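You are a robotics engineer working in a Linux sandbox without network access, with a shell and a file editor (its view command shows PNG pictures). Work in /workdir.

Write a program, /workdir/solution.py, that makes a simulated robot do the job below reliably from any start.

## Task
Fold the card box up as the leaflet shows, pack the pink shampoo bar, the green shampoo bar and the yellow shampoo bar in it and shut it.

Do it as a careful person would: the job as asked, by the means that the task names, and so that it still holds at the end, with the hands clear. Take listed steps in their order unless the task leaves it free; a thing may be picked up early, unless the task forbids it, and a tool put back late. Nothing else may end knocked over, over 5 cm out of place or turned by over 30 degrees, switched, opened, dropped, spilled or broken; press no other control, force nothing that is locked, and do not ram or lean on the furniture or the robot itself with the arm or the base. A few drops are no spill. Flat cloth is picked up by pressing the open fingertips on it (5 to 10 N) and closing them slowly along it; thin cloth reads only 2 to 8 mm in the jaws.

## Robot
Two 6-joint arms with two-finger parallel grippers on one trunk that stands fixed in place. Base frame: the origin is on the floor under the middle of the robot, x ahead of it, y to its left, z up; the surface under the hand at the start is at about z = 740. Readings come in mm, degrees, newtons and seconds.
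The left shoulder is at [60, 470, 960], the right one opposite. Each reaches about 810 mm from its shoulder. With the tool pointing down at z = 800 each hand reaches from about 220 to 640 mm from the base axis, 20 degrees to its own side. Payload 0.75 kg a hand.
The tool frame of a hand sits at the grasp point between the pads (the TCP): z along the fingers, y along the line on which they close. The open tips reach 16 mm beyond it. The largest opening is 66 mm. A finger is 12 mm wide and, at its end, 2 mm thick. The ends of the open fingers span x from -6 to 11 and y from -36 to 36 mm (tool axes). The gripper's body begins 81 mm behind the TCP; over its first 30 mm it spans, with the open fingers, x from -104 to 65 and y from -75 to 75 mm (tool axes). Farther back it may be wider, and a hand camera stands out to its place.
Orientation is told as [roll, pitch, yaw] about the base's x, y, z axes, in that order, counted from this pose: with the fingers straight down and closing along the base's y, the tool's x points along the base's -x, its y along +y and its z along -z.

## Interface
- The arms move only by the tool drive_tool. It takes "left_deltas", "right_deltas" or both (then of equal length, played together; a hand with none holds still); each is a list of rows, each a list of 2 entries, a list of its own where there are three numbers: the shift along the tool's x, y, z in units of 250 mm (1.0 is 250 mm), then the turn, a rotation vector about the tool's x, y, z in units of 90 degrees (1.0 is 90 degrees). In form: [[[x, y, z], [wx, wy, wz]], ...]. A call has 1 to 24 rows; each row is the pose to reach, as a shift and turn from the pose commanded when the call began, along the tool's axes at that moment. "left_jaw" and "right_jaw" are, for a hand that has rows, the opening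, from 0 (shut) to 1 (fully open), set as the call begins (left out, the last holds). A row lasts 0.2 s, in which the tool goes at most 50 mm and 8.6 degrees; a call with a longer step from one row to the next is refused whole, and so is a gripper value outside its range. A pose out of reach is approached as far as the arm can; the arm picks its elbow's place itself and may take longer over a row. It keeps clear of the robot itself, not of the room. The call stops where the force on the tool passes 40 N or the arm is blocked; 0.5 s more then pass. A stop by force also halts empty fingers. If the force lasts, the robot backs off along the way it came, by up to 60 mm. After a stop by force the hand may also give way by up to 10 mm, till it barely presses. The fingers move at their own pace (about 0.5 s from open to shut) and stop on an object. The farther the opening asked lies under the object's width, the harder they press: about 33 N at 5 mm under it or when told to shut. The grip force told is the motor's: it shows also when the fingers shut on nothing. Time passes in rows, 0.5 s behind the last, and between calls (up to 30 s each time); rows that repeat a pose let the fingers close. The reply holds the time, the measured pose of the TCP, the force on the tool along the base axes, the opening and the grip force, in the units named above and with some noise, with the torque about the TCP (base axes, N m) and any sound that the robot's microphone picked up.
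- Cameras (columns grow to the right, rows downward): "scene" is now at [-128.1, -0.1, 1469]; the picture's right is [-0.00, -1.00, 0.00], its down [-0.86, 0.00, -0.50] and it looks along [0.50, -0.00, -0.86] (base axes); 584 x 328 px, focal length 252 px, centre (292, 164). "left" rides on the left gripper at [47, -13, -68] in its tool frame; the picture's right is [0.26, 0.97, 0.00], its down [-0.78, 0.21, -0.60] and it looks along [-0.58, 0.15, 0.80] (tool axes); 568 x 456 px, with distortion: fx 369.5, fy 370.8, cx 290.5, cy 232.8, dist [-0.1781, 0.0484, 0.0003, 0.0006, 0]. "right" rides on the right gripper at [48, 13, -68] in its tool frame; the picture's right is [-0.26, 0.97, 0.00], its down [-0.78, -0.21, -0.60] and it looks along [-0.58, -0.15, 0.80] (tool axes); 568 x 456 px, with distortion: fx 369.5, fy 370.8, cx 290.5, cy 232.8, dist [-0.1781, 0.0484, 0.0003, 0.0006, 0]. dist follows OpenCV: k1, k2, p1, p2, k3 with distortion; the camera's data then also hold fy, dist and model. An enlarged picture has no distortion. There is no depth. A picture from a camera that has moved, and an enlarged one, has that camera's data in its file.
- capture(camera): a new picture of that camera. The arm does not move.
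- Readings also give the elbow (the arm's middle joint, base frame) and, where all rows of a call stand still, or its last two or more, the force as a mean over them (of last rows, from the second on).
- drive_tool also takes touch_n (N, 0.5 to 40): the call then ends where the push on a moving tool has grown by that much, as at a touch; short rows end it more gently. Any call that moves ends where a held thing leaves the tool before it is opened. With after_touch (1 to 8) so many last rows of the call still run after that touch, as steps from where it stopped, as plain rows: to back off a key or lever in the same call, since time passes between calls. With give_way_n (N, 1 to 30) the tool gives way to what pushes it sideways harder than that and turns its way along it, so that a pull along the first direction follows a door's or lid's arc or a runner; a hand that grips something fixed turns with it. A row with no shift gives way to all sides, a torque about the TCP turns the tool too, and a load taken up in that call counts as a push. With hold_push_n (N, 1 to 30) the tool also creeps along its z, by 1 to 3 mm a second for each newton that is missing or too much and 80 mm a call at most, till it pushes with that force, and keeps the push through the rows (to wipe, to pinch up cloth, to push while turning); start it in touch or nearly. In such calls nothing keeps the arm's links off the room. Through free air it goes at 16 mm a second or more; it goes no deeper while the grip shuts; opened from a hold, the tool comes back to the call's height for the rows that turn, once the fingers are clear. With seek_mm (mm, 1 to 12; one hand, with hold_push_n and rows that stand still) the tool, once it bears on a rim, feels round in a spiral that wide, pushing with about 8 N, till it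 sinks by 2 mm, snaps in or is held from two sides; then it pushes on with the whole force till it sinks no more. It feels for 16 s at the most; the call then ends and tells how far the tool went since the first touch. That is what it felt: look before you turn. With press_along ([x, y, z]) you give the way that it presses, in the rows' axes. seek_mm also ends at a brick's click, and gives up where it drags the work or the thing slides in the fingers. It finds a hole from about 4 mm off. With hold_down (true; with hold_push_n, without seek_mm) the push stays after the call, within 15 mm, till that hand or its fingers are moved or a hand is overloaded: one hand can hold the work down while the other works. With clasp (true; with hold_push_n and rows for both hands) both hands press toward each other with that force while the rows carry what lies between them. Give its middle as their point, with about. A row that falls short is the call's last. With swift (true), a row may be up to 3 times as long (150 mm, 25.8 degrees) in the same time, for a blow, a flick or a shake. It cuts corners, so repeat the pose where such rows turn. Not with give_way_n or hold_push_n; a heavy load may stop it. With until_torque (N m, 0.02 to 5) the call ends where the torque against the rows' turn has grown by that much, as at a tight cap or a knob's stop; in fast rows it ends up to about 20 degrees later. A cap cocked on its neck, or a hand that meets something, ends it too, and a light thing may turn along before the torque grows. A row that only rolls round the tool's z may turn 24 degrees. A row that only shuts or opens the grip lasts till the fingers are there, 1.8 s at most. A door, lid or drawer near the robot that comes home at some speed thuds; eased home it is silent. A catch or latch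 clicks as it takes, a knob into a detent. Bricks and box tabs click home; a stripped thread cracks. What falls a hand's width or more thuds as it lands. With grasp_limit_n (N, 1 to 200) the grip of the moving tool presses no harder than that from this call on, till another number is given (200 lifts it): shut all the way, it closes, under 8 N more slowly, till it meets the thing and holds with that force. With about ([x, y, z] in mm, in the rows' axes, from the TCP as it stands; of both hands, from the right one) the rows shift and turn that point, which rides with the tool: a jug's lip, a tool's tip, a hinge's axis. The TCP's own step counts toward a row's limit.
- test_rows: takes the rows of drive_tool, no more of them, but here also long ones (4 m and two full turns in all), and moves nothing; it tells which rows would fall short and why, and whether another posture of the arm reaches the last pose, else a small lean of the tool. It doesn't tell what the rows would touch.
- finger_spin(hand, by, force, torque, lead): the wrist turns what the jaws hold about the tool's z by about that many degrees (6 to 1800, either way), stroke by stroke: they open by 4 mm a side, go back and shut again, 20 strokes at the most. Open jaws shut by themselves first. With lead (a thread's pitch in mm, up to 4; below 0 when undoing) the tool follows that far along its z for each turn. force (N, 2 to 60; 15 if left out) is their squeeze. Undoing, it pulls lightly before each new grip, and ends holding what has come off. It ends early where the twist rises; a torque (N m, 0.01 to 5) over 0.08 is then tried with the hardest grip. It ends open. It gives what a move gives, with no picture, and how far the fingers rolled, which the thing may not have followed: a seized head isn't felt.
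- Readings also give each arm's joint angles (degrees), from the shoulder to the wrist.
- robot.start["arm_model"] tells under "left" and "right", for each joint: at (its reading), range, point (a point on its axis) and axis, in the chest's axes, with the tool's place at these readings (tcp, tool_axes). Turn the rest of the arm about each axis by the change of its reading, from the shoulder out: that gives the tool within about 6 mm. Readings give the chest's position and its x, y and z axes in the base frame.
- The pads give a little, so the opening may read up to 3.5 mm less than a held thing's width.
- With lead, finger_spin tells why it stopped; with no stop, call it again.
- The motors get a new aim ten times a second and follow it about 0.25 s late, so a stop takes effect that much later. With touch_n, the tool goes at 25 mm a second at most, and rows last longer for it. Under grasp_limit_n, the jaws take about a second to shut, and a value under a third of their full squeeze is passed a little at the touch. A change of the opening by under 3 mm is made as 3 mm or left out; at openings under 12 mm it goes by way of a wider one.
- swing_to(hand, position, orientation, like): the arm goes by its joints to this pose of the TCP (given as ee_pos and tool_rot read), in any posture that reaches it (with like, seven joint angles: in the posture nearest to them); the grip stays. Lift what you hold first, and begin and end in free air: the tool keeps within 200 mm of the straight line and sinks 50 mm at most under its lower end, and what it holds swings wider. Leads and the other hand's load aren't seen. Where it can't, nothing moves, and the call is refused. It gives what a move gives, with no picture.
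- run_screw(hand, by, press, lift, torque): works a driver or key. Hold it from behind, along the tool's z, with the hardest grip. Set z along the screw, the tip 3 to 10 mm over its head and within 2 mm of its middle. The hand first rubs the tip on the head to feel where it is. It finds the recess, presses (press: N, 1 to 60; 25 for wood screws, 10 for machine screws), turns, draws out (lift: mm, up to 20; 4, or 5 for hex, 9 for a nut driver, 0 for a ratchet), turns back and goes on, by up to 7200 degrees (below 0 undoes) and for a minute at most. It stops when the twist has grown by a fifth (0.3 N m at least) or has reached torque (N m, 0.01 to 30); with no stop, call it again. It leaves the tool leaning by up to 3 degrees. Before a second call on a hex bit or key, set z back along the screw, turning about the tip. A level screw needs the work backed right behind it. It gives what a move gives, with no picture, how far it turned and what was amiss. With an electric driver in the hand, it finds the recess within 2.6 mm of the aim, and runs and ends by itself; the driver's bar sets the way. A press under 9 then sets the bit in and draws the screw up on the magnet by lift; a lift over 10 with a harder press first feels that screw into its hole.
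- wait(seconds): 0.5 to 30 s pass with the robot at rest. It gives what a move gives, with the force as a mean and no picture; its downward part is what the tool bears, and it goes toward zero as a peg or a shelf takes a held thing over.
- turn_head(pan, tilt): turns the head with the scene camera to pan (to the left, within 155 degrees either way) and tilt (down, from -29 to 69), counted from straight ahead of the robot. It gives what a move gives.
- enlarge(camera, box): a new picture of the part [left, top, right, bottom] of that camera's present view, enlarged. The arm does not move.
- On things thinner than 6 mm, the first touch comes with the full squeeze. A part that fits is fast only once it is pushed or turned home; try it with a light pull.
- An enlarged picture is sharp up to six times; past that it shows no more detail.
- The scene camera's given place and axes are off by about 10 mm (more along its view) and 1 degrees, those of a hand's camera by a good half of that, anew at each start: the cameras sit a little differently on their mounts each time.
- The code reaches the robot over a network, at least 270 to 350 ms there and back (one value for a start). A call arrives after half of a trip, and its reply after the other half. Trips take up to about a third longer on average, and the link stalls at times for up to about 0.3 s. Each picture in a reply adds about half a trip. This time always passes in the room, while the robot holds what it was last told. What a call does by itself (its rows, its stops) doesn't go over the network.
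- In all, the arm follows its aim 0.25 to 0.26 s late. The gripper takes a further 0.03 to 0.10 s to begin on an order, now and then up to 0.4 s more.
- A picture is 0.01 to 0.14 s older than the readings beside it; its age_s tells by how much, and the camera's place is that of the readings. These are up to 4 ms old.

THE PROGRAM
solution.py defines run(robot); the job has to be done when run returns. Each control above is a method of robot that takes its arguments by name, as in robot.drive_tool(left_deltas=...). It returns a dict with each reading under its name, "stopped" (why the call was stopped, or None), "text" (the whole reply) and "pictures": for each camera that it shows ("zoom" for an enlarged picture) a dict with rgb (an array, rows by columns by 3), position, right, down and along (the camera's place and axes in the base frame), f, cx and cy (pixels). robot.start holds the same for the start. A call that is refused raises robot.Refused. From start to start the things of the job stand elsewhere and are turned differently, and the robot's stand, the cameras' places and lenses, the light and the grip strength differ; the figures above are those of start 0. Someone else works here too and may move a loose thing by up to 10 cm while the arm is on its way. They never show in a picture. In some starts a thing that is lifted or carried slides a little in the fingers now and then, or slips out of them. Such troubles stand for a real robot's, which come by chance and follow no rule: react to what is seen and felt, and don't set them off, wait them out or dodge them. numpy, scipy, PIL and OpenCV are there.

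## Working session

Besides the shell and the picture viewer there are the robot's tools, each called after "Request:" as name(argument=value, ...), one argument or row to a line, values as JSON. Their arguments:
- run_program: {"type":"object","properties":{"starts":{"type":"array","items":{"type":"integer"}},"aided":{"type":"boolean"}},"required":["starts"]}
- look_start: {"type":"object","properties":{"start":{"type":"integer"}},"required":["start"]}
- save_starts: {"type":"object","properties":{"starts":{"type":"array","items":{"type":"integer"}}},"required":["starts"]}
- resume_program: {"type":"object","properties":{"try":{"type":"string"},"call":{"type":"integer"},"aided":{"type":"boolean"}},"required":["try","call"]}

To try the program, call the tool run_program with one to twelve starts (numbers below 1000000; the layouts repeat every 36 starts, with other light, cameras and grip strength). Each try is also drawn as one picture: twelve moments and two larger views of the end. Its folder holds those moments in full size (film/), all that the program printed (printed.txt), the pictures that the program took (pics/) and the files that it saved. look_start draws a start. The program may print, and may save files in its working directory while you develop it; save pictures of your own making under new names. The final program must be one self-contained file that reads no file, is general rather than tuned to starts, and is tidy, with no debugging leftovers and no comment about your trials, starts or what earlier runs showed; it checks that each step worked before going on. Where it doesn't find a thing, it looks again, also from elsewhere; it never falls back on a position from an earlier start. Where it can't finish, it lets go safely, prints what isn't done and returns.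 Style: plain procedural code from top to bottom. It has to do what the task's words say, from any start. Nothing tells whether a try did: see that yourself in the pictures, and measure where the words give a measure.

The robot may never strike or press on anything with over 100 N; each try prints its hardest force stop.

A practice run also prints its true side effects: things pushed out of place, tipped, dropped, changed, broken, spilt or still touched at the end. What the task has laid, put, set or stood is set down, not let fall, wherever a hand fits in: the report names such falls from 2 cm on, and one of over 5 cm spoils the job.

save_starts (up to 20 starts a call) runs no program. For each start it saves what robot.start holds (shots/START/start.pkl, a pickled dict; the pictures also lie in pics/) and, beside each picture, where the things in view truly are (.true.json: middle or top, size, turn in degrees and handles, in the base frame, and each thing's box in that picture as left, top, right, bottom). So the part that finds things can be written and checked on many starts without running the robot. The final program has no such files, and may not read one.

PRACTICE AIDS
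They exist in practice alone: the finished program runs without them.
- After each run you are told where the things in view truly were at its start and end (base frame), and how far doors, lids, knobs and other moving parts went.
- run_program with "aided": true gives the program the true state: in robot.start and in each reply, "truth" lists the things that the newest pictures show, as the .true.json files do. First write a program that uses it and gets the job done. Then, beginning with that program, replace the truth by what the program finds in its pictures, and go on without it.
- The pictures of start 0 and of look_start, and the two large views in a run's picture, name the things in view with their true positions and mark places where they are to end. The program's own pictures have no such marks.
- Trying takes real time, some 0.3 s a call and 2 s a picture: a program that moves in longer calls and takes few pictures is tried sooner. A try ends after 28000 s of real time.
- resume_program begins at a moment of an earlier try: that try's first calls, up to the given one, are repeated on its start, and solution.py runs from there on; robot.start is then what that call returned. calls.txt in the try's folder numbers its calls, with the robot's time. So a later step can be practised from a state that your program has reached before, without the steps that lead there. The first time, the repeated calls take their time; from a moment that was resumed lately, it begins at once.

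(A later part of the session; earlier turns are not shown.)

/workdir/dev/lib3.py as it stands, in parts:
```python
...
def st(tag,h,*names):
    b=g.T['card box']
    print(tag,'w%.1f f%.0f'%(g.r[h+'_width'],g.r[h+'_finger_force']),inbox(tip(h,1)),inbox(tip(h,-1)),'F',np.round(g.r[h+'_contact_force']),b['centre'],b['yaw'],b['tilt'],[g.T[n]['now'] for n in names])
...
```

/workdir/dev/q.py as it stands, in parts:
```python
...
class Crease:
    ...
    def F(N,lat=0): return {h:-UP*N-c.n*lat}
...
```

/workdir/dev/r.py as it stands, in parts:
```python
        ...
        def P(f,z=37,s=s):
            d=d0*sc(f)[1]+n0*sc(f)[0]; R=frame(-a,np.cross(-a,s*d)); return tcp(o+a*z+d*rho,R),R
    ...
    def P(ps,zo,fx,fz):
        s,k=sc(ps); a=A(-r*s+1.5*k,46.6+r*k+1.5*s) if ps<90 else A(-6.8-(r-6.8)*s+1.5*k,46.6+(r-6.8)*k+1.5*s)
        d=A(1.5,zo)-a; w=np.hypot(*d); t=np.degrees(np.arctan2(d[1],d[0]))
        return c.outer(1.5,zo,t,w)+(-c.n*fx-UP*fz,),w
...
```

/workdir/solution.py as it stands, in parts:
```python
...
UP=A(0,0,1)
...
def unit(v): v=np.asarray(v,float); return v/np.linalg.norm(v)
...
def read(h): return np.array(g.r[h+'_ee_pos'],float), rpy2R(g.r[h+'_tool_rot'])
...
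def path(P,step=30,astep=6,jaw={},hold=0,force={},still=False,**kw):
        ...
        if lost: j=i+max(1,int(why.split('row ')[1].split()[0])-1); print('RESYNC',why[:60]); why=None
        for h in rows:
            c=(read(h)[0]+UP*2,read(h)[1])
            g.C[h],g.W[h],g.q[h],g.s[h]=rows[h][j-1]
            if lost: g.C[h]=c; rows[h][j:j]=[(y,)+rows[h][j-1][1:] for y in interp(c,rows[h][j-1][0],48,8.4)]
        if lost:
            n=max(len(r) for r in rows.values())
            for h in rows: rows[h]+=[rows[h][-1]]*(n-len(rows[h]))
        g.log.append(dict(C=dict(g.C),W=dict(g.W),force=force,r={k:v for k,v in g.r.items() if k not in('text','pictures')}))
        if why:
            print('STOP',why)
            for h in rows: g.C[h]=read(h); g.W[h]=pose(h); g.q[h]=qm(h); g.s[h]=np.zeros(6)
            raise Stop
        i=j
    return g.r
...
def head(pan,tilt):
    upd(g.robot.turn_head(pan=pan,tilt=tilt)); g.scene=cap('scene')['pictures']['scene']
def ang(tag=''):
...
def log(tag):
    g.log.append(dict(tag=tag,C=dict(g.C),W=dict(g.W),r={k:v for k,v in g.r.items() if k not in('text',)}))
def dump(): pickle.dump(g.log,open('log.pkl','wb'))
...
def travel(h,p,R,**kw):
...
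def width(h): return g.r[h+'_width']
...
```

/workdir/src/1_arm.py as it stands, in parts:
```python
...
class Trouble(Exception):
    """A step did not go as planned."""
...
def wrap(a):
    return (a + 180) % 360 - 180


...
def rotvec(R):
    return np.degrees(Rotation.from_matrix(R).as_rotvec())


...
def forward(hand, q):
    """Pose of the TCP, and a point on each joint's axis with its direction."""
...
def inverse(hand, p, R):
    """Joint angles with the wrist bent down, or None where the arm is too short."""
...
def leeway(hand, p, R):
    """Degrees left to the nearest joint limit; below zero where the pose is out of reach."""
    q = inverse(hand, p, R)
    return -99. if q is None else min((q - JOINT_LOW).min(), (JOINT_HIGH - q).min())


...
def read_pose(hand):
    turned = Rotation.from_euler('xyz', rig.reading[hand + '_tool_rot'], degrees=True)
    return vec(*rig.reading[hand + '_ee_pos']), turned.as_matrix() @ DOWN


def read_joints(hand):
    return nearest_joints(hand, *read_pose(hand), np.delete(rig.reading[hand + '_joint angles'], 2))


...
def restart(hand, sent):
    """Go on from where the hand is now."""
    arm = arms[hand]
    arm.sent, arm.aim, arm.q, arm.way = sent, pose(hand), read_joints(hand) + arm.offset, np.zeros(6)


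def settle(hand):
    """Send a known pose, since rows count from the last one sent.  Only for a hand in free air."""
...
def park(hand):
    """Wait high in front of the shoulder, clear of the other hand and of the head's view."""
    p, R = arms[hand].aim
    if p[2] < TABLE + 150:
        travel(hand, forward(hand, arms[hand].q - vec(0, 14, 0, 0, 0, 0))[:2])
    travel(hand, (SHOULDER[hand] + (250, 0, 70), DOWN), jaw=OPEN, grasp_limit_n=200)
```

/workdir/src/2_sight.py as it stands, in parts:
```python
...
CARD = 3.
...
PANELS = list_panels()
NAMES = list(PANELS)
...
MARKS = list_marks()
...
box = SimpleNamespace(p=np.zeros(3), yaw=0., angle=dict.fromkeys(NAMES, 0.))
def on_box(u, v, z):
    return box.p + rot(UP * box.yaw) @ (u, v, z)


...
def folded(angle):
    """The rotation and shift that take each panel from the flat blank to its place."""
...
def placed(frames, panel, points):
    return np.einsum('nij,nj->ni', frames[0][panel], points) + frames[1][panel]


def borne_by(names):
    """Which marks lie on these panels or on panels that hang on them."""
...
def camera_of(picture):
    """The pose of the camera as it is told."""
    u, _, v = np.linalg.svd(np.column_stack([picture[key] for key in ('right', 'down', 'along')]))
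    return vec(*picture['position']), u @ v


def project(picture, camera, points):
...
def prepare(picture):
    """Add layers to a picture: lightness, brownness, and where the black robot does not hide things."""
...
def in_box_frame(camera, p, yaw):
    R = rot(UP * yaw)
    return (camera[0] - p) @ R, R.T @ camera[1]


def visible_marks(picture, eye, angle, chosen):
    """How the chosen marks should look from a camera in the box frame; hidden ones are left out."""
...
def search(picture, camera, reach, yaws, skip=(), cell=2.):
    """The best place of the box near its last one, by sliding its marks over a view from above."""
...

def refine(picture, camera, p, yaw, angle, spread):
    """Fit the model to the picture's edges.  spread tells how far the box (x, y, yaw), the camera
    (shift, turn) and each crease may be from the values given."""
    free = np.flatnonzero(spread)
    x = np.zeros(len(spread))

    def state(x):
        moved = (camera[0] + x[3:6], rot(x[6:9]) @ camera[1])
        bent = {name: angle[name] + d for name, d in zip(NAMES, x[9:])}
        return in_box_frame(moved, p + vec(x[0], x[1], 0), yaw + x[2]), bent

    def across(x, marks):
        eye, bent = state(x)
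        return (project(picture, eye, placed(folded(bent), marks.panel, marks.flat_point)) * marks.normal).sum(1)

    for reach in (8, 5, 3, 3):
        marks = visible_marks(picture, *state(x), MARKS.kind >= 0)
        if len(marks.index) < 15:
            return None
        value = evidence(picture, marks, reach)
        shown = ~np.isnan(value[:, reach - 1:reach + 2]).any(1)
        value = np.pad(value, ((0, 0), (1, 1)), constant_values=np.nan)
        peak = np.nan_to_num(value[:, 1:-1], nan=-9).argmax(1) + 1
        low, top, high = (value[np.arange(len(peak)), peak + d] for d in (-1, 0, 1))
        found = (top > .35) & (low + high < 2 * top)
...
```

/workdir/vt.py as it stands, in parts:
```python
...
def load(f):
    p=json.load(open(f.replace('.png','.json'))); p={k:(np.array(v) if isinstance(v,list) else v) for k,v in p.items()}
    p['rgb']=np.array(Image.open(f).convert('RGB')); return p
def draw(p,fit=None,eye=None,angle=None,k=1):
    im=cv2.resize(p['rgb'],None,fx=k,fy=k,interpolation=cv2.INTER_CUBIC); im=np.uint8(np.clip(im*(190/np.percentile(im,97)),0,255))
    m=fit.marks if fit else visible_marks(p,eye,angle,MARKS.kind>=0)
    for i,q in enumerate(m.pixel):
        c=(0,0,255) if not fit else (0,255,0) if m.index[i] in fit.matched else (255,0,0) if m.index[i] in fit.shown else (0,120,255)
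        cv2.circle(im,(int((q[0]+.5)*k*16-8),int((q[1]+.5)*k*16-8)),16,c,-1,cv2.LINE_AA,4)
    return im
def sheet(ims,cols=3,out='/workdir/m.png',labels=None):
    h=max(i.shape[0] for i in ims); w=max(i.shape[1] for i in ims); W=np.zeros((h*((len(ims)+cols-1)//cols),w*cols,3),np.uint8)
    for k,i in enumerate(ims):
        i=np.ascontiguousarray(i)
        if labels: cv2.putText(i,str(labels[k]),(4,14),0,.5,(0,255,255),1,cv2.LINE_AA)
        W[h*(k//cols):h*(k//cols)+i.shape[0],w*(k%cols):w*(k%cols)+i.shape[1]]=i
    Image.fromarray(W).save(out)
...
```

```bash
cd /workdir && python3 - <<'E'
s=open('src/2_sight.py').read()
s=s.replace("def refine(picture, camera, p, yaw, angle, spread):","def refine(picture, camera, p, yaw, angle, spread, skip=(), reaches=(8, 5, 3, 3)):")
s=s.replace("for reach in (8, 5, 3, 3):\n        marks = visible_marks(picture, *state(x), MARKS.kind >= 0)","for reach in reaches:\n        marks = visible_marks(picture, *state(x), ~borne_by(skip))")
open('src/2_sight.py','w').write(s)
E
cat > src/3_look.py <<'E'


# ---------------------------------------------------------------- looking

LENS = {'left': (vec(47, -13, -68), unit((-.58, .15, .8))), 'right': (vec(48, 13, -68), unit((-.58, -.15, .8)))}
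OUTLINE = np.array([(u, v, CARD) for *_, outline in PANELS.values() for u, v in outline])
OUTLINE_PANEL = np.array([k for k, (*_, outline) in enumerate(PANELS.values()) for _ in outline])


def spread(place=(0, 0, 0), camera=(0, 0, 0, 0, 0, 0), creases=0):
    return np.r_[place, camera, 0, np.zeros(len(NAMES) - 1) + creases]


def corners(p, yaw):
    """All corners of the box as it is folded now, were it to stand at this place."""
    return p + placed(folded(box.angle), OUTLINE_PANEL, OUTLINE) @ rot(UP * yaw).T


def scene_picture(points, margin):
    """An enlarged picture from the head that shows these points and a margin round them."""
    around = [points + vec(x, y, 0) * margin for x in (-1, 1) for y in (-1, 1)]
    pixels = project(rig.scene, rig.scene_pose, np.vstack(around))
    size = vec(*rig.scene['rgb'].shape[1::-1])
    half = size / 2 * min(1, (np.ptp(pixels, axis=0) / size).max())
    middle = np.clip((pixels.min(0) + pixels.max(0)) / 2, half, size - half)
    reply = call('enlarge', camera='scene', box=[int(x) for x in np.r_[middle - half, middle + half]])
    return prepare(reply['pictures']['zoom'])


def hand_picture(hand):
    """A picture from a hand, with the joint readings and the camera's told place on the gripper."""
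    picture = prepare(call('capture', camera=hand)['pictures'][hand])
    (p, R), (at, facing) = read_pose(hand), camera_of(picture)
    return {**picture, 'hand': hand, 'joints': read_joints(hand), 'mount': ((at - p) @ R, R.T @ facing)}


def hand_camera(picture, offset, mount):
    p, R = forward(picture['hand'], picture['joints'] + offset)[:2]
    at, facing = picture['mount']
    return p + R @ (at + mount[:3]), R @ rot(mount[3:]) @ facing


def view_of(hand, target, R, distance):
    """The pose from which the hand's camera looks straight at a target."""
    at, along = LENS[hand]
    return target - R @ (at + along * distance), R


def find_blank():
    """Find the flat blank anywhere before the robot, from the head alone."""
    for pan, tilt in ((0, 58), (-15, 52), (15, 64)):
        call('turn_head', pan=pan, tilt=tilt)
        rig.scene = call('capture', camera='scene')['pictures']['scene']
        rig.scene_pose = camera_of(rig.scene)
        box.p = vec(380, -130, TABLE)
        picture = scene_picture(box.p + np.array([(0, 250, 0), (0, -300, 0)]), 260)
        box.p, box.yaw = search(picture, rig.scene_pose, 260, np.arange(0, 360, 3.), cell=4.)
        fit = blank_from_head((15, 15, 15, 1, 1, 1))
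        if fit:
            return fit
    raise Trouble('the blank was not found')


def blank_from_head(camera_spread):
    picture = scene_picture(corners(box.p, box.yaw), 25)
    p, yaw = search(picture, rig.scene_pose, 24, box.yaw + np.arange(-4, 4.1))
    fit = refine(picture, rig.scene_pose, p, yaw, box.angle, spread((30, 30, 3), camera_spread))
    if fit and fit.quality > .55:
        box.p, box.yaw = fit.p, fit.yaw
        return fit
    return None


def calibration_views(hand, count=11):
    """Safe and well spread poses from which the hand's camera sees the blank."""
    chance, views = np.random.default_rng(0), []
    for _ in range(20000):
        target = on_box(chance.uniform(-80, 80), chance.uniform(-110, 200), 0)
        tipped = rot(rot(UP * chance.uniform(0, 360)) @ (chance.uniform(0, 45), 0, 0))
        p, R = view_of(hand, target, tipped @ rot(UP * chance.uniform(0, 360)) @ DOWN, chance.uniform(190, 270))
        if (R @ LENS[hand][1])[2] < -.72 and p[2] > TABLE + 100 and 280 < p[0] < 480 and leeway(hand, p, R) > 10:
            q = inverse(hand, p, R)
            if q[2] > 25 and abs(q[3]) < 80 and q[4] > 25 and abs(q[5]) < 150:
                views.append((q[5], (p, R)))
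        if len(views) == count:
            break
    return [view for _, view in sorted(views, key=lambda view: view[0])]


def sighting(picture, reach):
    """Where a hand's camera stood relative to the blank, and the weight of that measurement."""
    arm = arms[picture['hand']]
    camera = hand_camera(picture, arm.offset, arm.mount)
    p, yaw = search(picture, camera, reach, box.yaw + np.linspace(-1, 1, 11) * reach / 6)
    fit = refine(picture, in_box_frame(camera, p, yaw), np.zeros(3), 0, box.angle,
                 spread(camera=(30, 30, 30, 6, 6, 6)), reaches=(14, 10, 6, 4, 3, 3))
    if not fit or fit.quality < .55:
        return None
    doubt = np.linalg.inv(fit.information) + np.diag([.4, .4, .4, .01, .01, .01])
    return picture, fit.eye, np.linalg.cholesky(np.linalg.inv(doubt)).T


def fit_arms(sightings):
    """The joint offsets, camera mounts and place of the blank that explain all sightings."""
    usual = np.r_[np.tile([3] * 6 + [5] * 3 + [.8] * 3, 2), 40, 40, 4]

    def misfit(x):
        errors = [x / usual]
        for picture, eye, weight in sightings:
            own = x[:24].reshape(2, 2, 6)[HANDS.index(picture['hand'])]
            at, facing = in_box_frame(hand_camera(picture, *own), box.p + vec(*x[24:26], 0), box.yaw + x[26])
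            errors.append(weight @ np.r_[at - eye[0], rotvec(facing @ eye[1].T)])
        return np.concatenate(errors)

    x = np.zeros(27)
    for loss in ('soft_l1', 'cauchy'):
        x = least_squares(misfit, x, loss=loss, f_scale=2.5, x_scale=usual, max_nfev=25).x
    for hand, own in zip(HANDS, x[:24].reshape(2, 2, 6)):
        arms[hand].offset, arms[hand].mount = own
    box.p, box.yaw = box.p + vec(*x[24:26], 0), box.yaw + x[26]
    return np.linalg.norm(misfit(x)[27:].reshape(-1, 6), axis=1)


def calibrate():
    """Measure both arms and all three cameras against the flat blank."""
    for _ in range(3):
        before = find_blank()
        pictures = []
        for hand in HANDS:
            for view in calibration_views(hand):
                travel(hand, view, hold=1)
                pictures.append(hand_picture(hand))
            park(hand)
        after = blank_from_head((15, 15, 15, 1, 1, 1))
        if not after or np.linalg.norm(after.eye[1].T @ after.eye[0] - before.eye[1].T @ before.eye[0]) > 6:
            continue
        for reach in (60, 20):
            sightings = list(filter(None, (sighting(picture, reach) for picture in pictures)))
            errors = fit_arms(sightings)
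        good = [picture['hand'] for (picture, _, _), error in zip(sightings, errors) if error < 8]
        for hand in HANDS:
            restart(hand, arms[hand].sent)
        if min(good.count(hand) for hand in HANDS) >= 6:
            R = rot(UP * box.yaw)
            rig.scene_pose = (box.p + R @ after.eye[0], R @ after.eye[1])
            return
    raise Trouble('the arms could not be measured against the blank')
E
cat > src/dev.py <<'E'


# ================= development only
import pickle, copy
np.set_printoptions(precision=1,suppress=True,linewidth=200)
D=SimpleNamespace(n=0,log=[],T={},fresh={},bars=[])
TN={'front':'front wall','top':'wall top','inner':'inner wall','back':'back wall','lid':'lid','flap':'lid flap'}
for _s,_n in ((1,'right'),(-1,'left')):
    TN.update({('side',_s):_n+' side',('wing',_s):_n+' lid wing',('front ear',_s):_n+' front ear',('back ear',_s):_n+' back ear'})
def _truth(r):
    if r.get('truth'):
        D.fresh={t['name'].replace('card box ',''):t for t in r['truth']}; D.T.update(D.fresh)
        D.bars=[t for t in r['truth'] if t['name']=='shampoo bar']
def _state(): return copy.deepcopy(dict(box=vars(box),arms={h:vars(a) for h,a in arms.items()},scene_pose=rig.scene_pose,job=vars(globals().get('job',SimpleNamespace())),clicks=rig.clicks))
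_call=call
def call(control,**a):
    D.n+=1
    r=_call(control,**a); _truth(r)
    if r.get('stopped'): print('   STOP',D.n,r['stopped'][:90])
    for l in r['text'].splitlines():
        if 'heard' in l: print('   SOUND',l[:80])
    if control in('capture','enlarge'):
        D.log.append(dict(kind='pic',n=D.n,cam=a['camera'] if control=='capture' else 'zoom',state=_state(),T=copy.deepcopy(D.T),fresh=list(D.fresh),bars=D.bars,reading={k:v for k,v in rig.reading.items() if k not in('pictures','text','truth','arm_model')}))
    return r
_drive=drive
def drive(hand,path,**k):
    _drive(hand,path,**k); a=arms[hand]
    D.log.append(dict(kind='move',n=D.n,hand=hand,sent=a.sent,aim=a.aim,q=a.q,way=a.way,read=read_joints(hand),offset=a.offset,push=path[-1][2] if len(path[-1])>2 else k.get('push',NO_PUSH),w=width(hand),f=rig.reading[hand+'_finger_force'],F=rig.reading[hand+'_contact_force'],t=rig.reading['t'],now={n:t.get('now') for n,t in D.fresh.items() if 'now' in t},box=D.T.get('card box')))
def tnow(n): return D.fresh.get(TN[n],{}).get('now',np.nan)
_run=run
def run(robot):
    _truth(robot.start)
    try: _run(robot)
    finally: pickle.dump(D.log,open('log.pkl','wb'))
E
cat > build.py <<'E'
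import sys,glob
# build.py            -> final program;  build.py dev [files...] -> with dev hooks and experiment files
s=''.join(open(f).read() for f in sorted(glob.glob('src/[0-9]_*.py')))
for f in sys.argv[1:]: s+=open('src/%s.py'%f).read()
open('solution.py','w').write(s); compile(s,'solution.py','exec'); print(s.count('\n'),'lines')
E
cat > src/x1.py <<'E'
def run(robot):
    warnings.simplefilter('ignore')
    rig.robot, rig.reading = robot, dict(robot.start)
    for hand in HANDS:
        settle(hand); park(hand)
    global fit_arms
    _f=fit_arms
    def fit_arms(s):
        e=_f(s); print(len(s),e.round()); return e
    calibrate()
    b=D.T['card box']
    print(box.p-b['centre'],wrap(box.yaw-b['yaw']),rig.reading['t'])
    for h in HANDS: print(arms[h].offset,arms[h].mount)
E
python3 build.py x1 dev
```

```text
788 lines
```

Request:
run_program(
  starts=[8,19,6],
  aided=true,
)

```text
start 8: the program ran to its end; ended at 124 s after 61 calls; force stops 0; side effects: none; picture: runs/081_start8/film.png
truly, at the start (base frame, mm): card box middle [400.0, 9.0, 741.0], turned 172.0 degrees; shampoo bar middle [300.0, 353.0, 759.0], turned -102.0 degrees; card box inside top [400.0, 7.0, 743.0], turned 172.0 degrees; shampoo bar middle [386.0, 325.0, 759.0], turned -116.0 degrees; shampoo bar middle [471.0, 297.0, 759.0], turned -105.0 degrees; card box right side middle [282.0, 26.0, 741.0], turned to 0.0 degrees (shut 90.0, open 0.0); card box right back ear middle [269.0, -66.0, 741.0], turned to 0.0 degrees (shut 90.0, open 0.0); card box right front ear middle [297.0, 122.0, 741.0], turned to -0.0 degrees (shut 90.0, open 0.0); drying board middle [386.0, 325.0, 744.0], turned -108.0 degrees; card box back wall middle [387.0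, -84.0, 741.0], turned to -0.0 degrees (shut 90.0, open 0.0); card box front wall middle [414.0, 102.0, 741.0], turned to -0.0 degrees (shut 90.0, open 0.0); card box right lid wing middle [265.0, -159.0, 741.0], turned to 0.0 degrees (shut 90.0, open 0.0); card box wall top middle [418.0, 128.0, 741.0], turned to -0.0 degrees (shut 90.0, open 0.0); card box inner wall middle [422.0, 153.0, 741.0], turned to 0.0 degrees (shut 90.0, open 0.0); card box lid middle [374.0, -172.0, 741.0], turned to 0.0 degrees (shut 90.0, open 0.0); card box left side middle [518.0, -8.0, 741.0], turned to 0.0 degrees (shut 90.0, open 0.0)
truly, at the end (base frame, mm): card box middle [400.0, 9.0, 741.0], turned 172.0 degrees; shampoo bar middle [300.0, 353.0, 759.0], turned -102.0 degrees; card box inside top [400.0, 7.0, 743.0], turned 172.0 degrees; shampoo bar middle [386.0, 325.0, 759.0], turned -116.0 degrees; shampoo bar middle [471.0, 297.0, 759.0], turned -105.0 degrees; drying board middle [386.0, 325.0, 744.0], turned -108.0 degrees; card box lid flap middle [361.0, -256.0, 741.0], turned to 0.0 degrees (shut 90.0, open 0.0); card box lid middle [374.0, -172.0, 741.0], turned to 0.0 degrees (shut 90.0, open 0.0); card box right lid wing middle [265.0, -159.0, 741.0], turned to 0.0 degrees (shut 90.0, open 0.0); card box left lid wing middle [481.0, -191.0, 741.0], turned to 0.0 degrees (shut 90.0, open 0.0); card box inner wall middle [422.0, 153.0, 741.0], turned to 0.0 degrees (shut 90.0, open 0.0)
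truly, parts that move: card box right side turns from 90 (shut) to 0 (open) degrees: 0 at the start, 0 to 0 on the way, 0 at the end; card box right back ear turns from 90 (shut) to 0 (open) degrees: 0 at the start, 0 to 0 on the way, 0 at the end; card box right front ear turns from 90 (shut) to 0 (open) degrees: -0 at the start, -0 to -0 on the way, -0 at the end; card box back wall turns from 90 (shut) to 0 (open) degrees: -0 at the start, -0 to -0 on the way, -0 at the end; card box front wall turns from 90 (shut) to 0 (open) degrees: -0 at the start, -0 to -0 on the way, -0 at the end; card box right lid wing turns from 90 (shut) to 0 (open) degrees: 0 at the start, 0 to 0 on the way, 0 at the end; card box wall top turns from 90 (shut) to 0 (open) degrees: -0 at the start, -0 to -0 on the way, -0 at the end; card box inner wall turns from 90 (shut) to 0 (open) degrees: 0 at the start, 0 to 0 on the way, 0 at the end
18 [29. 28. 30. 30. 26. 30. 27. 25. 29. 28. 28. 26. 25. 23. 37. 34. 27. 31.]
22 [4. 2. 2. 2. 2. 2. 3. 3. 4. 3. 2. 2. 1. 2. 3. 4. 8. 4. 3. 4. 3. 2.]
[ 2.9  1.5 -1. ] -0.6456435576237709 123.5
[-0.6 -0.1 -0.   1.7 -0.3  1.3] [-1.9 -0.6  0.5 -0.1  0.3 -0.1]
[-1.9 -0.6  0.5  4.4  0.2  1.7] [ 2.5 -1.2 -1.5  0.3  0.1  0.2]

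start 19: the program ran to its end; ended at 123 s after 63 calls; force stops 0; side effects: none; picture: runs/081_start19/film.png
truly, at the start (base frame, mm): card box middle [419.0, -299.0, 741.0], turned 178.0 degrees; shampoo bar middle [418.0, -16.0, 759.0], turned 20.0 degrees; card box inside top [419.0, -301.0, 743.0], turned 178.0 degrees; shampoo bar middle [395.0, 71.0, 759.0], turned 6.0 degrees; shampoo bar middle [373.0, 159.0, 759.0], turned 17.0 degrees; drying board middle [395.0, 71.0, 744.0], turned 14.0 degrees; card box right side middle [300.0, -294.0, 741.0], turned to 0.0 degrees (shut 90.0, open 0.0); card box front wall middle [423.0, -205.0, 741.0], turned to -0.0 degrees (shut 90.0, open 0.0); card box back wall middle [416.0, -393.0, 741.0], turned to -0.0 degrees (shut 90.0, open 0.0); card box right front ear middle [304.0, -198.0, 741.0], turned to -0.0 degrees (shut 90.0, open 0.0); card box right back ear middle [297.0, -388.0, 741.0], turned to 0.0 degrees (shut 90.0, open 0.0); card box wall top middle [424.0, -179.0, 741.0], turned to -0.0 degrees (shut 90.0, open 0.0); card box inner wall middle [425.0, -153.0, 741.0], turned to 0.0 degrees (shut 90.0, open 0.0); card box left side middle [538.0, -303.0, 741.0], turned to 0.0 degrees (shut 90.0, open 0.0); card box left front ear middle [542.0, -206.0, 741.0], turned to -0.0 degrees (shut 90.0, open 0.0); card box left back ear middle [535.0, -397.0, 741.0], turned to 0.0 degrees (shut 90.0, open 0.0)
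truly, at the end (base frame, mm): card box middle [419.0, -299.0, 741.0], turned 178.0 degrees; shampoo bar middle [418.0, -16.0, 759.0], turned 20.0 degrees; card box inside top [419.0, -301.0, 743.0], turned 178.0 degrees; shampoo bar middle [395.0, 71.0, 759.0], turned 6.0 degrees; shampoo bar middle [373.0, 159.0, 759.0], turned 17.0 degrees; card box right lid wing middle [304.0, -481.0, 741.0], turned to 0.0 degrees (shut 90.0, open 0.0); card box right back ear middle [297.0, -388.0, 741.0], turned to 0.0 degrees (shut 90.0, open 0.0); card box lid middle [413.0, -482.0, 741.0], turned to 0.0 degrees (shut 90.0, open 0.0); card box back wall middle [416.0, -393.0, 741.0], turned to -0.0 degrees (shut 90.0, open 0.0); card box lid flap middle [410.0, -566.0, 741.0], turned to 0.0 degrees (shut 90.0, open 0.0); card box right side middle [300.0, -294.0, 741.0], turned to 0.0 degrees (shut 90.0, open 0.0); card box left lid wing middle [521.0, -489.0, 741.0], turned to 0.0 degrees (shut 90.0, open 0.0); card box left back ear middle [535.0, -397.0, 741.0], turned to 0.0 degrees (shut 90.0, open 0.0); card box right front ear middle [304.0, -198.0, 741.0], turned to -0.0 degrees (shut 90.0, open 0.0); card box left side middle [538.0, -303.0, 741.0], turned to 0.0 degrees (shut 90.0, open 0.0); card box front wall middle [423.0, -205.0, 741.0], turned to -0.0 degrees (shut 90.0, open 0.0)
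truly, parts that move: card box right side turns from 90 (shut) to 0 (open) degrees: 0 at the start, 0 to 0 on the way, 0 at the end; card box front wall turns from 90 (shut) to 0 (open) degrees: -0 at the start, -0 to -0 on the way, -0 at the end; card box back wall turns from 90 (shut) to 0 (open) degrees: -0 at the start, -0 to -0 on the way, -0 at the end; card box right front ear turns from 90 (shut) to 0 (open) degrees: -0 at the start, -0 to -0 on the way, -0 at the end; card box right back ear turns from 90 (shut) to 0 (open) degrees: 0 at the start, 0 to 0 on the way, 0 at the end; card box wall top turns from 90 (shut) to 0 (open) degrees: -0 at the start, -0 to -0 on the way, -0 at the end; card box inner wall turns from 90 (shut) to 0 (open) degrees: 0 at the start, 0 to 0 on the way, 0 at the end; card box left side turns from 90 (shut) to 0 (open) degrees: 0 at the start, 0 to 0 on the way, 0 at the end
20 [27. 26. 24. 23. 26. 24. 25. 25. 25. 25. 24. 34. 25. 27. 28. 29. 25. 27. 28. 27.]
22 [2. 1. 1. 1. 1. 2. 2. 1. 1. 2. 1. 2. 3. 2. 1. 2. 2. 2. 2. 2. 1. 1.]
[-5.   0.7 -1. ] -0.5371263068603014 122.0
[ 0.7  0.4 -0.2 -1.9  0.4  0.6] [-1.2 -4.4  5.1 -0.3 -0.3  0.1]
[-1.  -0.3  0.1  2.7  1.7 -2.8] [ 0.6  0.9 10.2  0.   0.2 -0.2]

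start 6: the program ran to its end; ended at 255 s after 122 calls; force stops 0; side effects: none; picture: runs/081_start6/film.png
truly, at the start (base frame, mm): card box middle [305.0, -66.0, 741.0], turned 146.0 degrees; shampoo bar middle [352.0, 307.0, 759.0], turned -98.0 degrees; card box inside top [304.0, -68.0, 743.0], turned 146.0 degrees; shampoo bar middle [440.0, 285.0, 759.0], turned -112.0 degrees; shampoo bar middle [527.0, 263.0, 759.0], turned -101.0 degrees; drying board middle [440.0, 285.0, 744.0], turned -104.0 degrees; card box front wall middle [357.0, 12.0, 741.0], turned to -0.0 degrees (shut 90.0, open 0.0); card box right side middle [206.0, 0.0, 741.0], turned to 0.0 degrees (shut 90.0, open 0.0); card box wall top middle [371.0, 34.0, 741.0], turned to -0.0 degrees (shut 90.0, open 0.0); card box right front ear middle [259.0, 80.0, 741.0], turned to -0.0 degrees (shut 90.0, open 0.0); card box inner wall middle [386.0, 55.0, 741.0], turned to -0.0 degrees (shut 90.0, open 0.0); card box back wall middle [252.0, -145.0, 741.0], turned to -0.0 degrees (shut 90.0, open 0.0); card box left side middle [404.0, -132.0, 741.0], turned to 0.0 degrees (shut 90.0, open 0.0); card box left front ear middle [457.0, -52.0, 741.0], turned to -0.0 degrees (shut 90.0, open 0.0); card box left back ear middle [352.0, -210.0, 741.0], turned to 0.0 degrees (shut 90.0, open 0.0); card box lid middle [203.0, -219.0, 741.0], turned to -0.0 degrees (shut 90.0, open 0.0)
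truly, at the end (base frame, mm): card box middle [305.0, -66.0, 741.0], turned 146.0 degrees; shampoo bar middle [352.0, 307.0, 759.0], turned -98.0 degrees; card box inside top [304.0, -68.0, 743.0], turned 146.0 degrees; shampoo bar middle [440.0, 285.0, 759.0], turned -112.0 degrees; shampoo bar middle [527.0, 263.0, 759.0], turned -101.0 degrees; card box left lid wing middle [292.0, -282.0, 741.0], turned to 0.0 degrees (shut 90.0, open 0.0); drying board middle [440.0, 285.0, 744.0], turned -104.0 degrees; card box lid flap middle [156.0, -289.0, 741.0], turned to 0.0 degrees (shut 90.0, open 0.0); card box left back ear middle [352.0, -210.0, 741.0], turned to 0.0 degrees (shut 90.0, open 0.0); card box lid middle [203.0, -219.0, 741.0], turned to -0.0 degrees (shut 90.0, open 0.0); card box back wall middle [252.0, -145.0, 741.0], turned to -0.0 degrees (shut 90.0, open 0.0)
truly, parts that move: card box front wall turns from 90 (shut) to 0 (open) degrees: -0 at the start, -0 to -0 on the way, -0 at the end; card box right side turns from 90 (shut) to 0 (open) degrees: 0 at the start, 0 to 0 on the way, 0 at the end; card box wall top turns from 90 (shut) to 0 (open) degrees: -0 at the start, -0 to -0 on the way, -0 at the end; card box right front ear turns from 90 (shut) to 0 (open) degrees: -0 at the start, -0 to -0 on the way, -0 at the end; card box inner wall turns from 90 (shut) to 0 (open) degrees: -0 at the start, -0 to -0 on the way, -0 at the end; card box back wall turns from 90 (shut) to 0 (open) degrees: -0 at the start, -0 to -0 on the way, -0 at the end; card box left side turns from 90 (shut) to 0 (open) degrees: 0 at the start, 0 to 0 on the way, 0 at the end; card box left front ear turns from 90 (shut) to 0 (open) degrees: -0 at the start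, -0 to -0 on the way, -0 at the end
11 [27. 29. 24. 26. 26. 25. 30. 27. 27. 26. 25.]
12 [4. 4. 6. 3. 4. 6. 5. 3. 2. 3. 4. 4.]
14 [23. 25. 24. 22. 22. 24. 23. 23. 26. 24. 23. 22. 23. 21.]
14 [2. 7. 3. 3. 2. 3. 4. 4. 4. 4. 3. 4. 2. 3.]
[ 2.3 -1.8 -1. ] 0.04603167442468248 254.2
[-0.9 -0.5  0.9  3.5 -2.3 -1.3] [ 0.3 -5.6 -3.6  0.2  1.   0.2]
[-0.5 -0.2  0.3  0.2  0.4  2.6] [ 2.  -0.9  0.6 -0.1 -0.8  0.2]
```

```bash
cd /workdir && python3 - <<'E'
s=open('src/3_look.py').read()
s=s.replace("""    box.p, box.yaw = box.p + vec(*x[24:26], 0), box.yaw + x[26]
    return np.linalg.norm(misfit(x)[27:].reshape(-1, 6), axis=1)
""","""    errors = np.linalg.norm(misfit(x)[27:].reshape(-1, 6), axis=1)
    box.p, box.yaw = box.p + vec(*x[24:26], 0), box.yaw + x[26]
    return errors
""")
open('src/3_look.py','w').write(s)
E
cat >> vt.py <<'E'
import copy
def runlog(run): return pickle.load(open(f'/workdir/runs/{run}/log.pkl','rb'))
def restore(st):
    vars(box).update(copy.deepcopy(st['box'])); rig.scene_pose=st['scene_pose']
    for h in HANDS: vars(arms[h]).update(copy.deepcopy(st['arms'][h]))
def picof(run,e):
    f=glob.glob(f"/workdir/runs/{run}/pics/{e['n']:03d}_{e['cam']}.png")
    p=prepare(load(f[0])); rig.reading=e['reading']
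    if e['cam'] in HANDS:
        h=e['cam']; (P,R),(at,fc)=read_pose(h),camera_of(p); p.update(hand=h,joints=read_joints(h),mount=((at-P)@R,R.T@fc))
    return p
E
cat > t6.py <<'E'
from vt import *
run=sys.argv[1]; L=runlog(run); P=[e for e in L if e['kind']=='pic']
restore(P[-1]['state']); b=P[0]['T']['card box']; box.p=vec(*b['centre'][:2],740); box.yaw=b['yaw']
ims=[];lab=[]
for e in [e for e in P if e['cam'] in HANDS][:22]:
    p=picof(run,e); a=arms[p['hand']]; cam=hand_camera(p,a.offset,a.mount)
    pp,yaw=search(p,cam,20,box.yaw+np.linspace(-3,3,7))
    fit=refine(p,in_box_frame(cam,pp,yaw),np.zeros(3),0,box.angle,spread(camera=(30,30,30,6,6,6)),reaches=(14,10,6,4,3,3))
    print(e['n'],(pp-box.p)[:2],'%.2f'%fit.quality,len(fit.shown),end=' | ')
    ims.append((fit.quality,draw(p,fit),e['n']))
ims.sort(key=lambda a:a[0]); ims=ims[:4]+ims[-2:]
sheet([a[1] for a in ims],3,labels=['%d %.2f'%(a[2],a[0]) for a in ims])
E
python3 t6.py 081_start6
```

```text
Traceback (most recent call last):
  File "/workdir/t6.py", line 6, in <module>
    p=picof(run,e); a=arms[p['hand']]; cam=hand_camera(p,a.offset,a.mount)
  File "/workdir/vt.py", line 35, in picof
    p=prepare(load(f[0])); rig.reading=e['reading']
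                   ~^^^
IndexError: list index out of range
```

View /workdir/m.png

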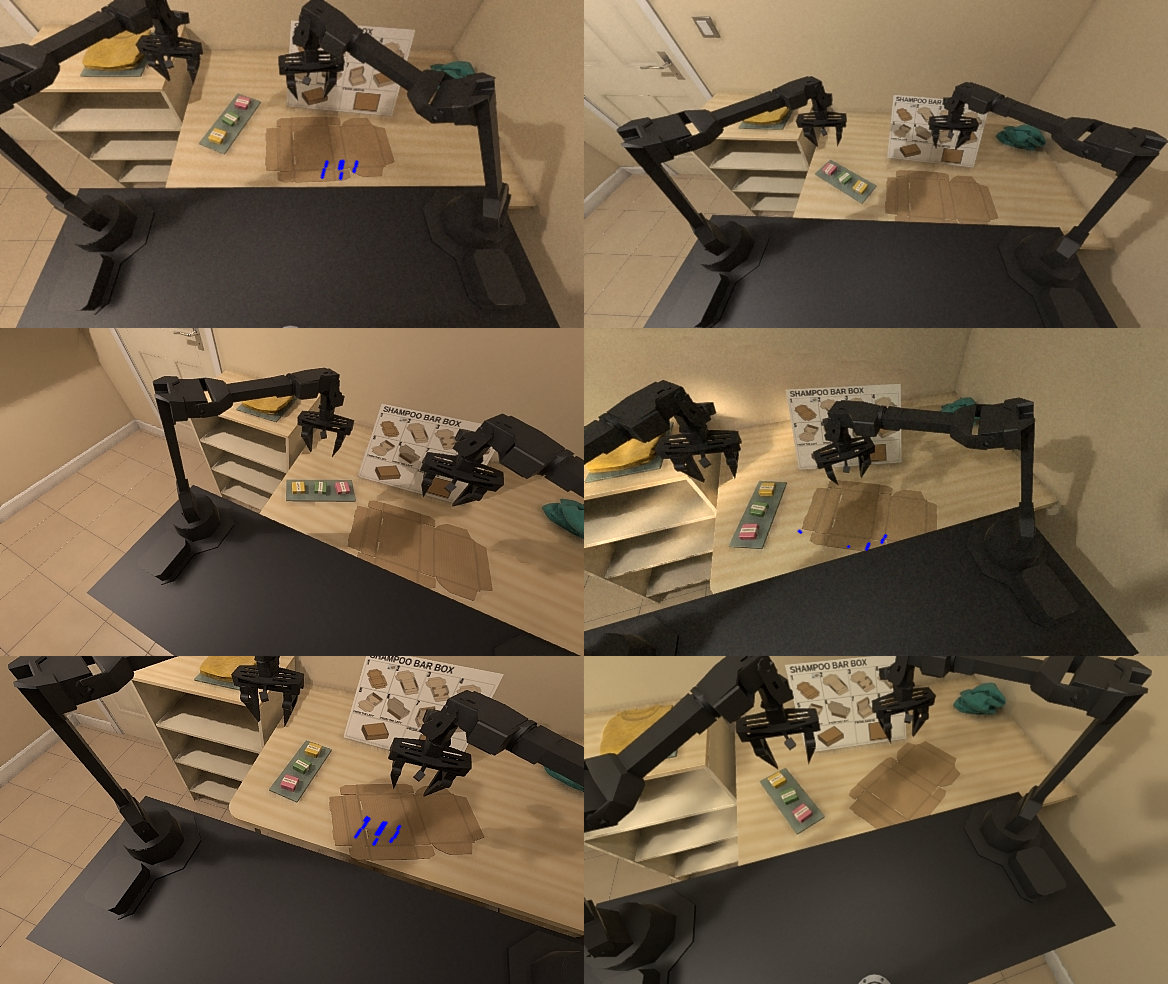

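```bash
cd /workdir && ls runs/081_start6/pics | grep png | head -20 | tr '\n' ' '; head -16 runs/081_start6/calls.txt | cut -c1-80; python3 - <<'E'
from vt import *
print([(e['n'],e['cam']) for e in runlog('081_start6') if e['kind']=='pic'][:16])
E
```

```text
000_left.png 000_right.png 000_scene.png 007_scene.png 008_zoom.png 009_zoom.png 015_left.png 018_left.png 020_left.png 023_left.png 025_left.png 027_left.png 030_left.png 032_left.png 037_left.png 039_left.png 041_left.png 049_right.png 051_right.png 054_right.png 1 1.0 s swing_to
2 3.3 s drive_tool
3 4.6 s swing_to
4 8.9 s drive_tool
5 10.4 s turn_head
6 10.9 s capture
7 11.4 s enlarge
8 12.8 s enlarge
9 18.9 s drive_tool
10 24.6 s drive_tool
11 26.0 s drive_tool
12 26.3 s capture
13 30.7 s drive_tool
14 31.0 s capture
15 33.2 s drive_tool
16 33.6 s capture
[(6, 'scene'), (7, 'zoom'), (8, 'zoom'), (12, 'left'), (14, 'left'), (16, 'left'), (18, 'left'), (20, 'left'), (22, 'left'), (24, 'left'), (26, 'left'), (29, 'left'), (31, 'left'), (33, 'left'), (38, 'right'), (40, 'right')]
```

```bash
cd /workdir && python3 - <<'E'
s=open('vt.py').read()
s=s.replace("def runlog(run): return pickle.load(open(f'/workdir/runs/{run}/log.pkl','rb'))","""def runlog(run):
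    L=pickle.load(open(f'/workdir/runs/{run}/log.pkl','rb')); F=sorted((f for f in glob.glob(f'/workdir/runs/{run}/pics/*.png') if '/000_' not in f),key=lambda f:int(os.path.basename(f).split('_')[0]))
    P=[e for e in L if e['kind']=='pic']
    for e,f in zip(P[::-1],F[::-1]): e['file']=f; assert e['cam'] in f
    return L""")
s=s.replace("""    f=glob.glob(f"/workdir/runs/{run}/pics/{e['n']:03d}_{e['cam']}.png")
    p=prepare(load(f[0]))""","""    p=prepare(load(e['file']))""")
open('vt.py','w').write(s)
E
python3 t6.py 081_start6
```

```text
12 [ 2. -2.] 0.57 88 | 14 [ 4. -2.] 0.48 53 | 16 [2. 0.] 0.45 155 | 18 [ 2. -4.] 0.46 129 | 20 [ 2. -2.] 0.60 118 | 22 [4. 0.] 0.47 151 | 24 [6. 0.] 0.75 60 | 26 [ 4. -2.] 0.57 139 | 29 [ 4. -2.] 0.52 59 | 31 [20. 18.] 0.33 103 | 33 [ 4. -2.] 0.68 106 | 38 [0. 0.] 0.51 74 | 40 [-2.  0.] 0.32 103 | 42 [4. 0.] 0.22 59 | 44 [ 6. -2.] 0.77 73 | 46 [ 4. -2.] 0.63 54 | 48 [ 4. -2.] 0.62 57 | 50 [2. 0.] 0.63 78 | 52 [ 2. -2.] 0.59 53 | 54 [ 2. -4.] 0.76 58 | 57 [ 6. -4.] 0.48 69 | 59 [ 4. -2.] 0.58 44 | 
```

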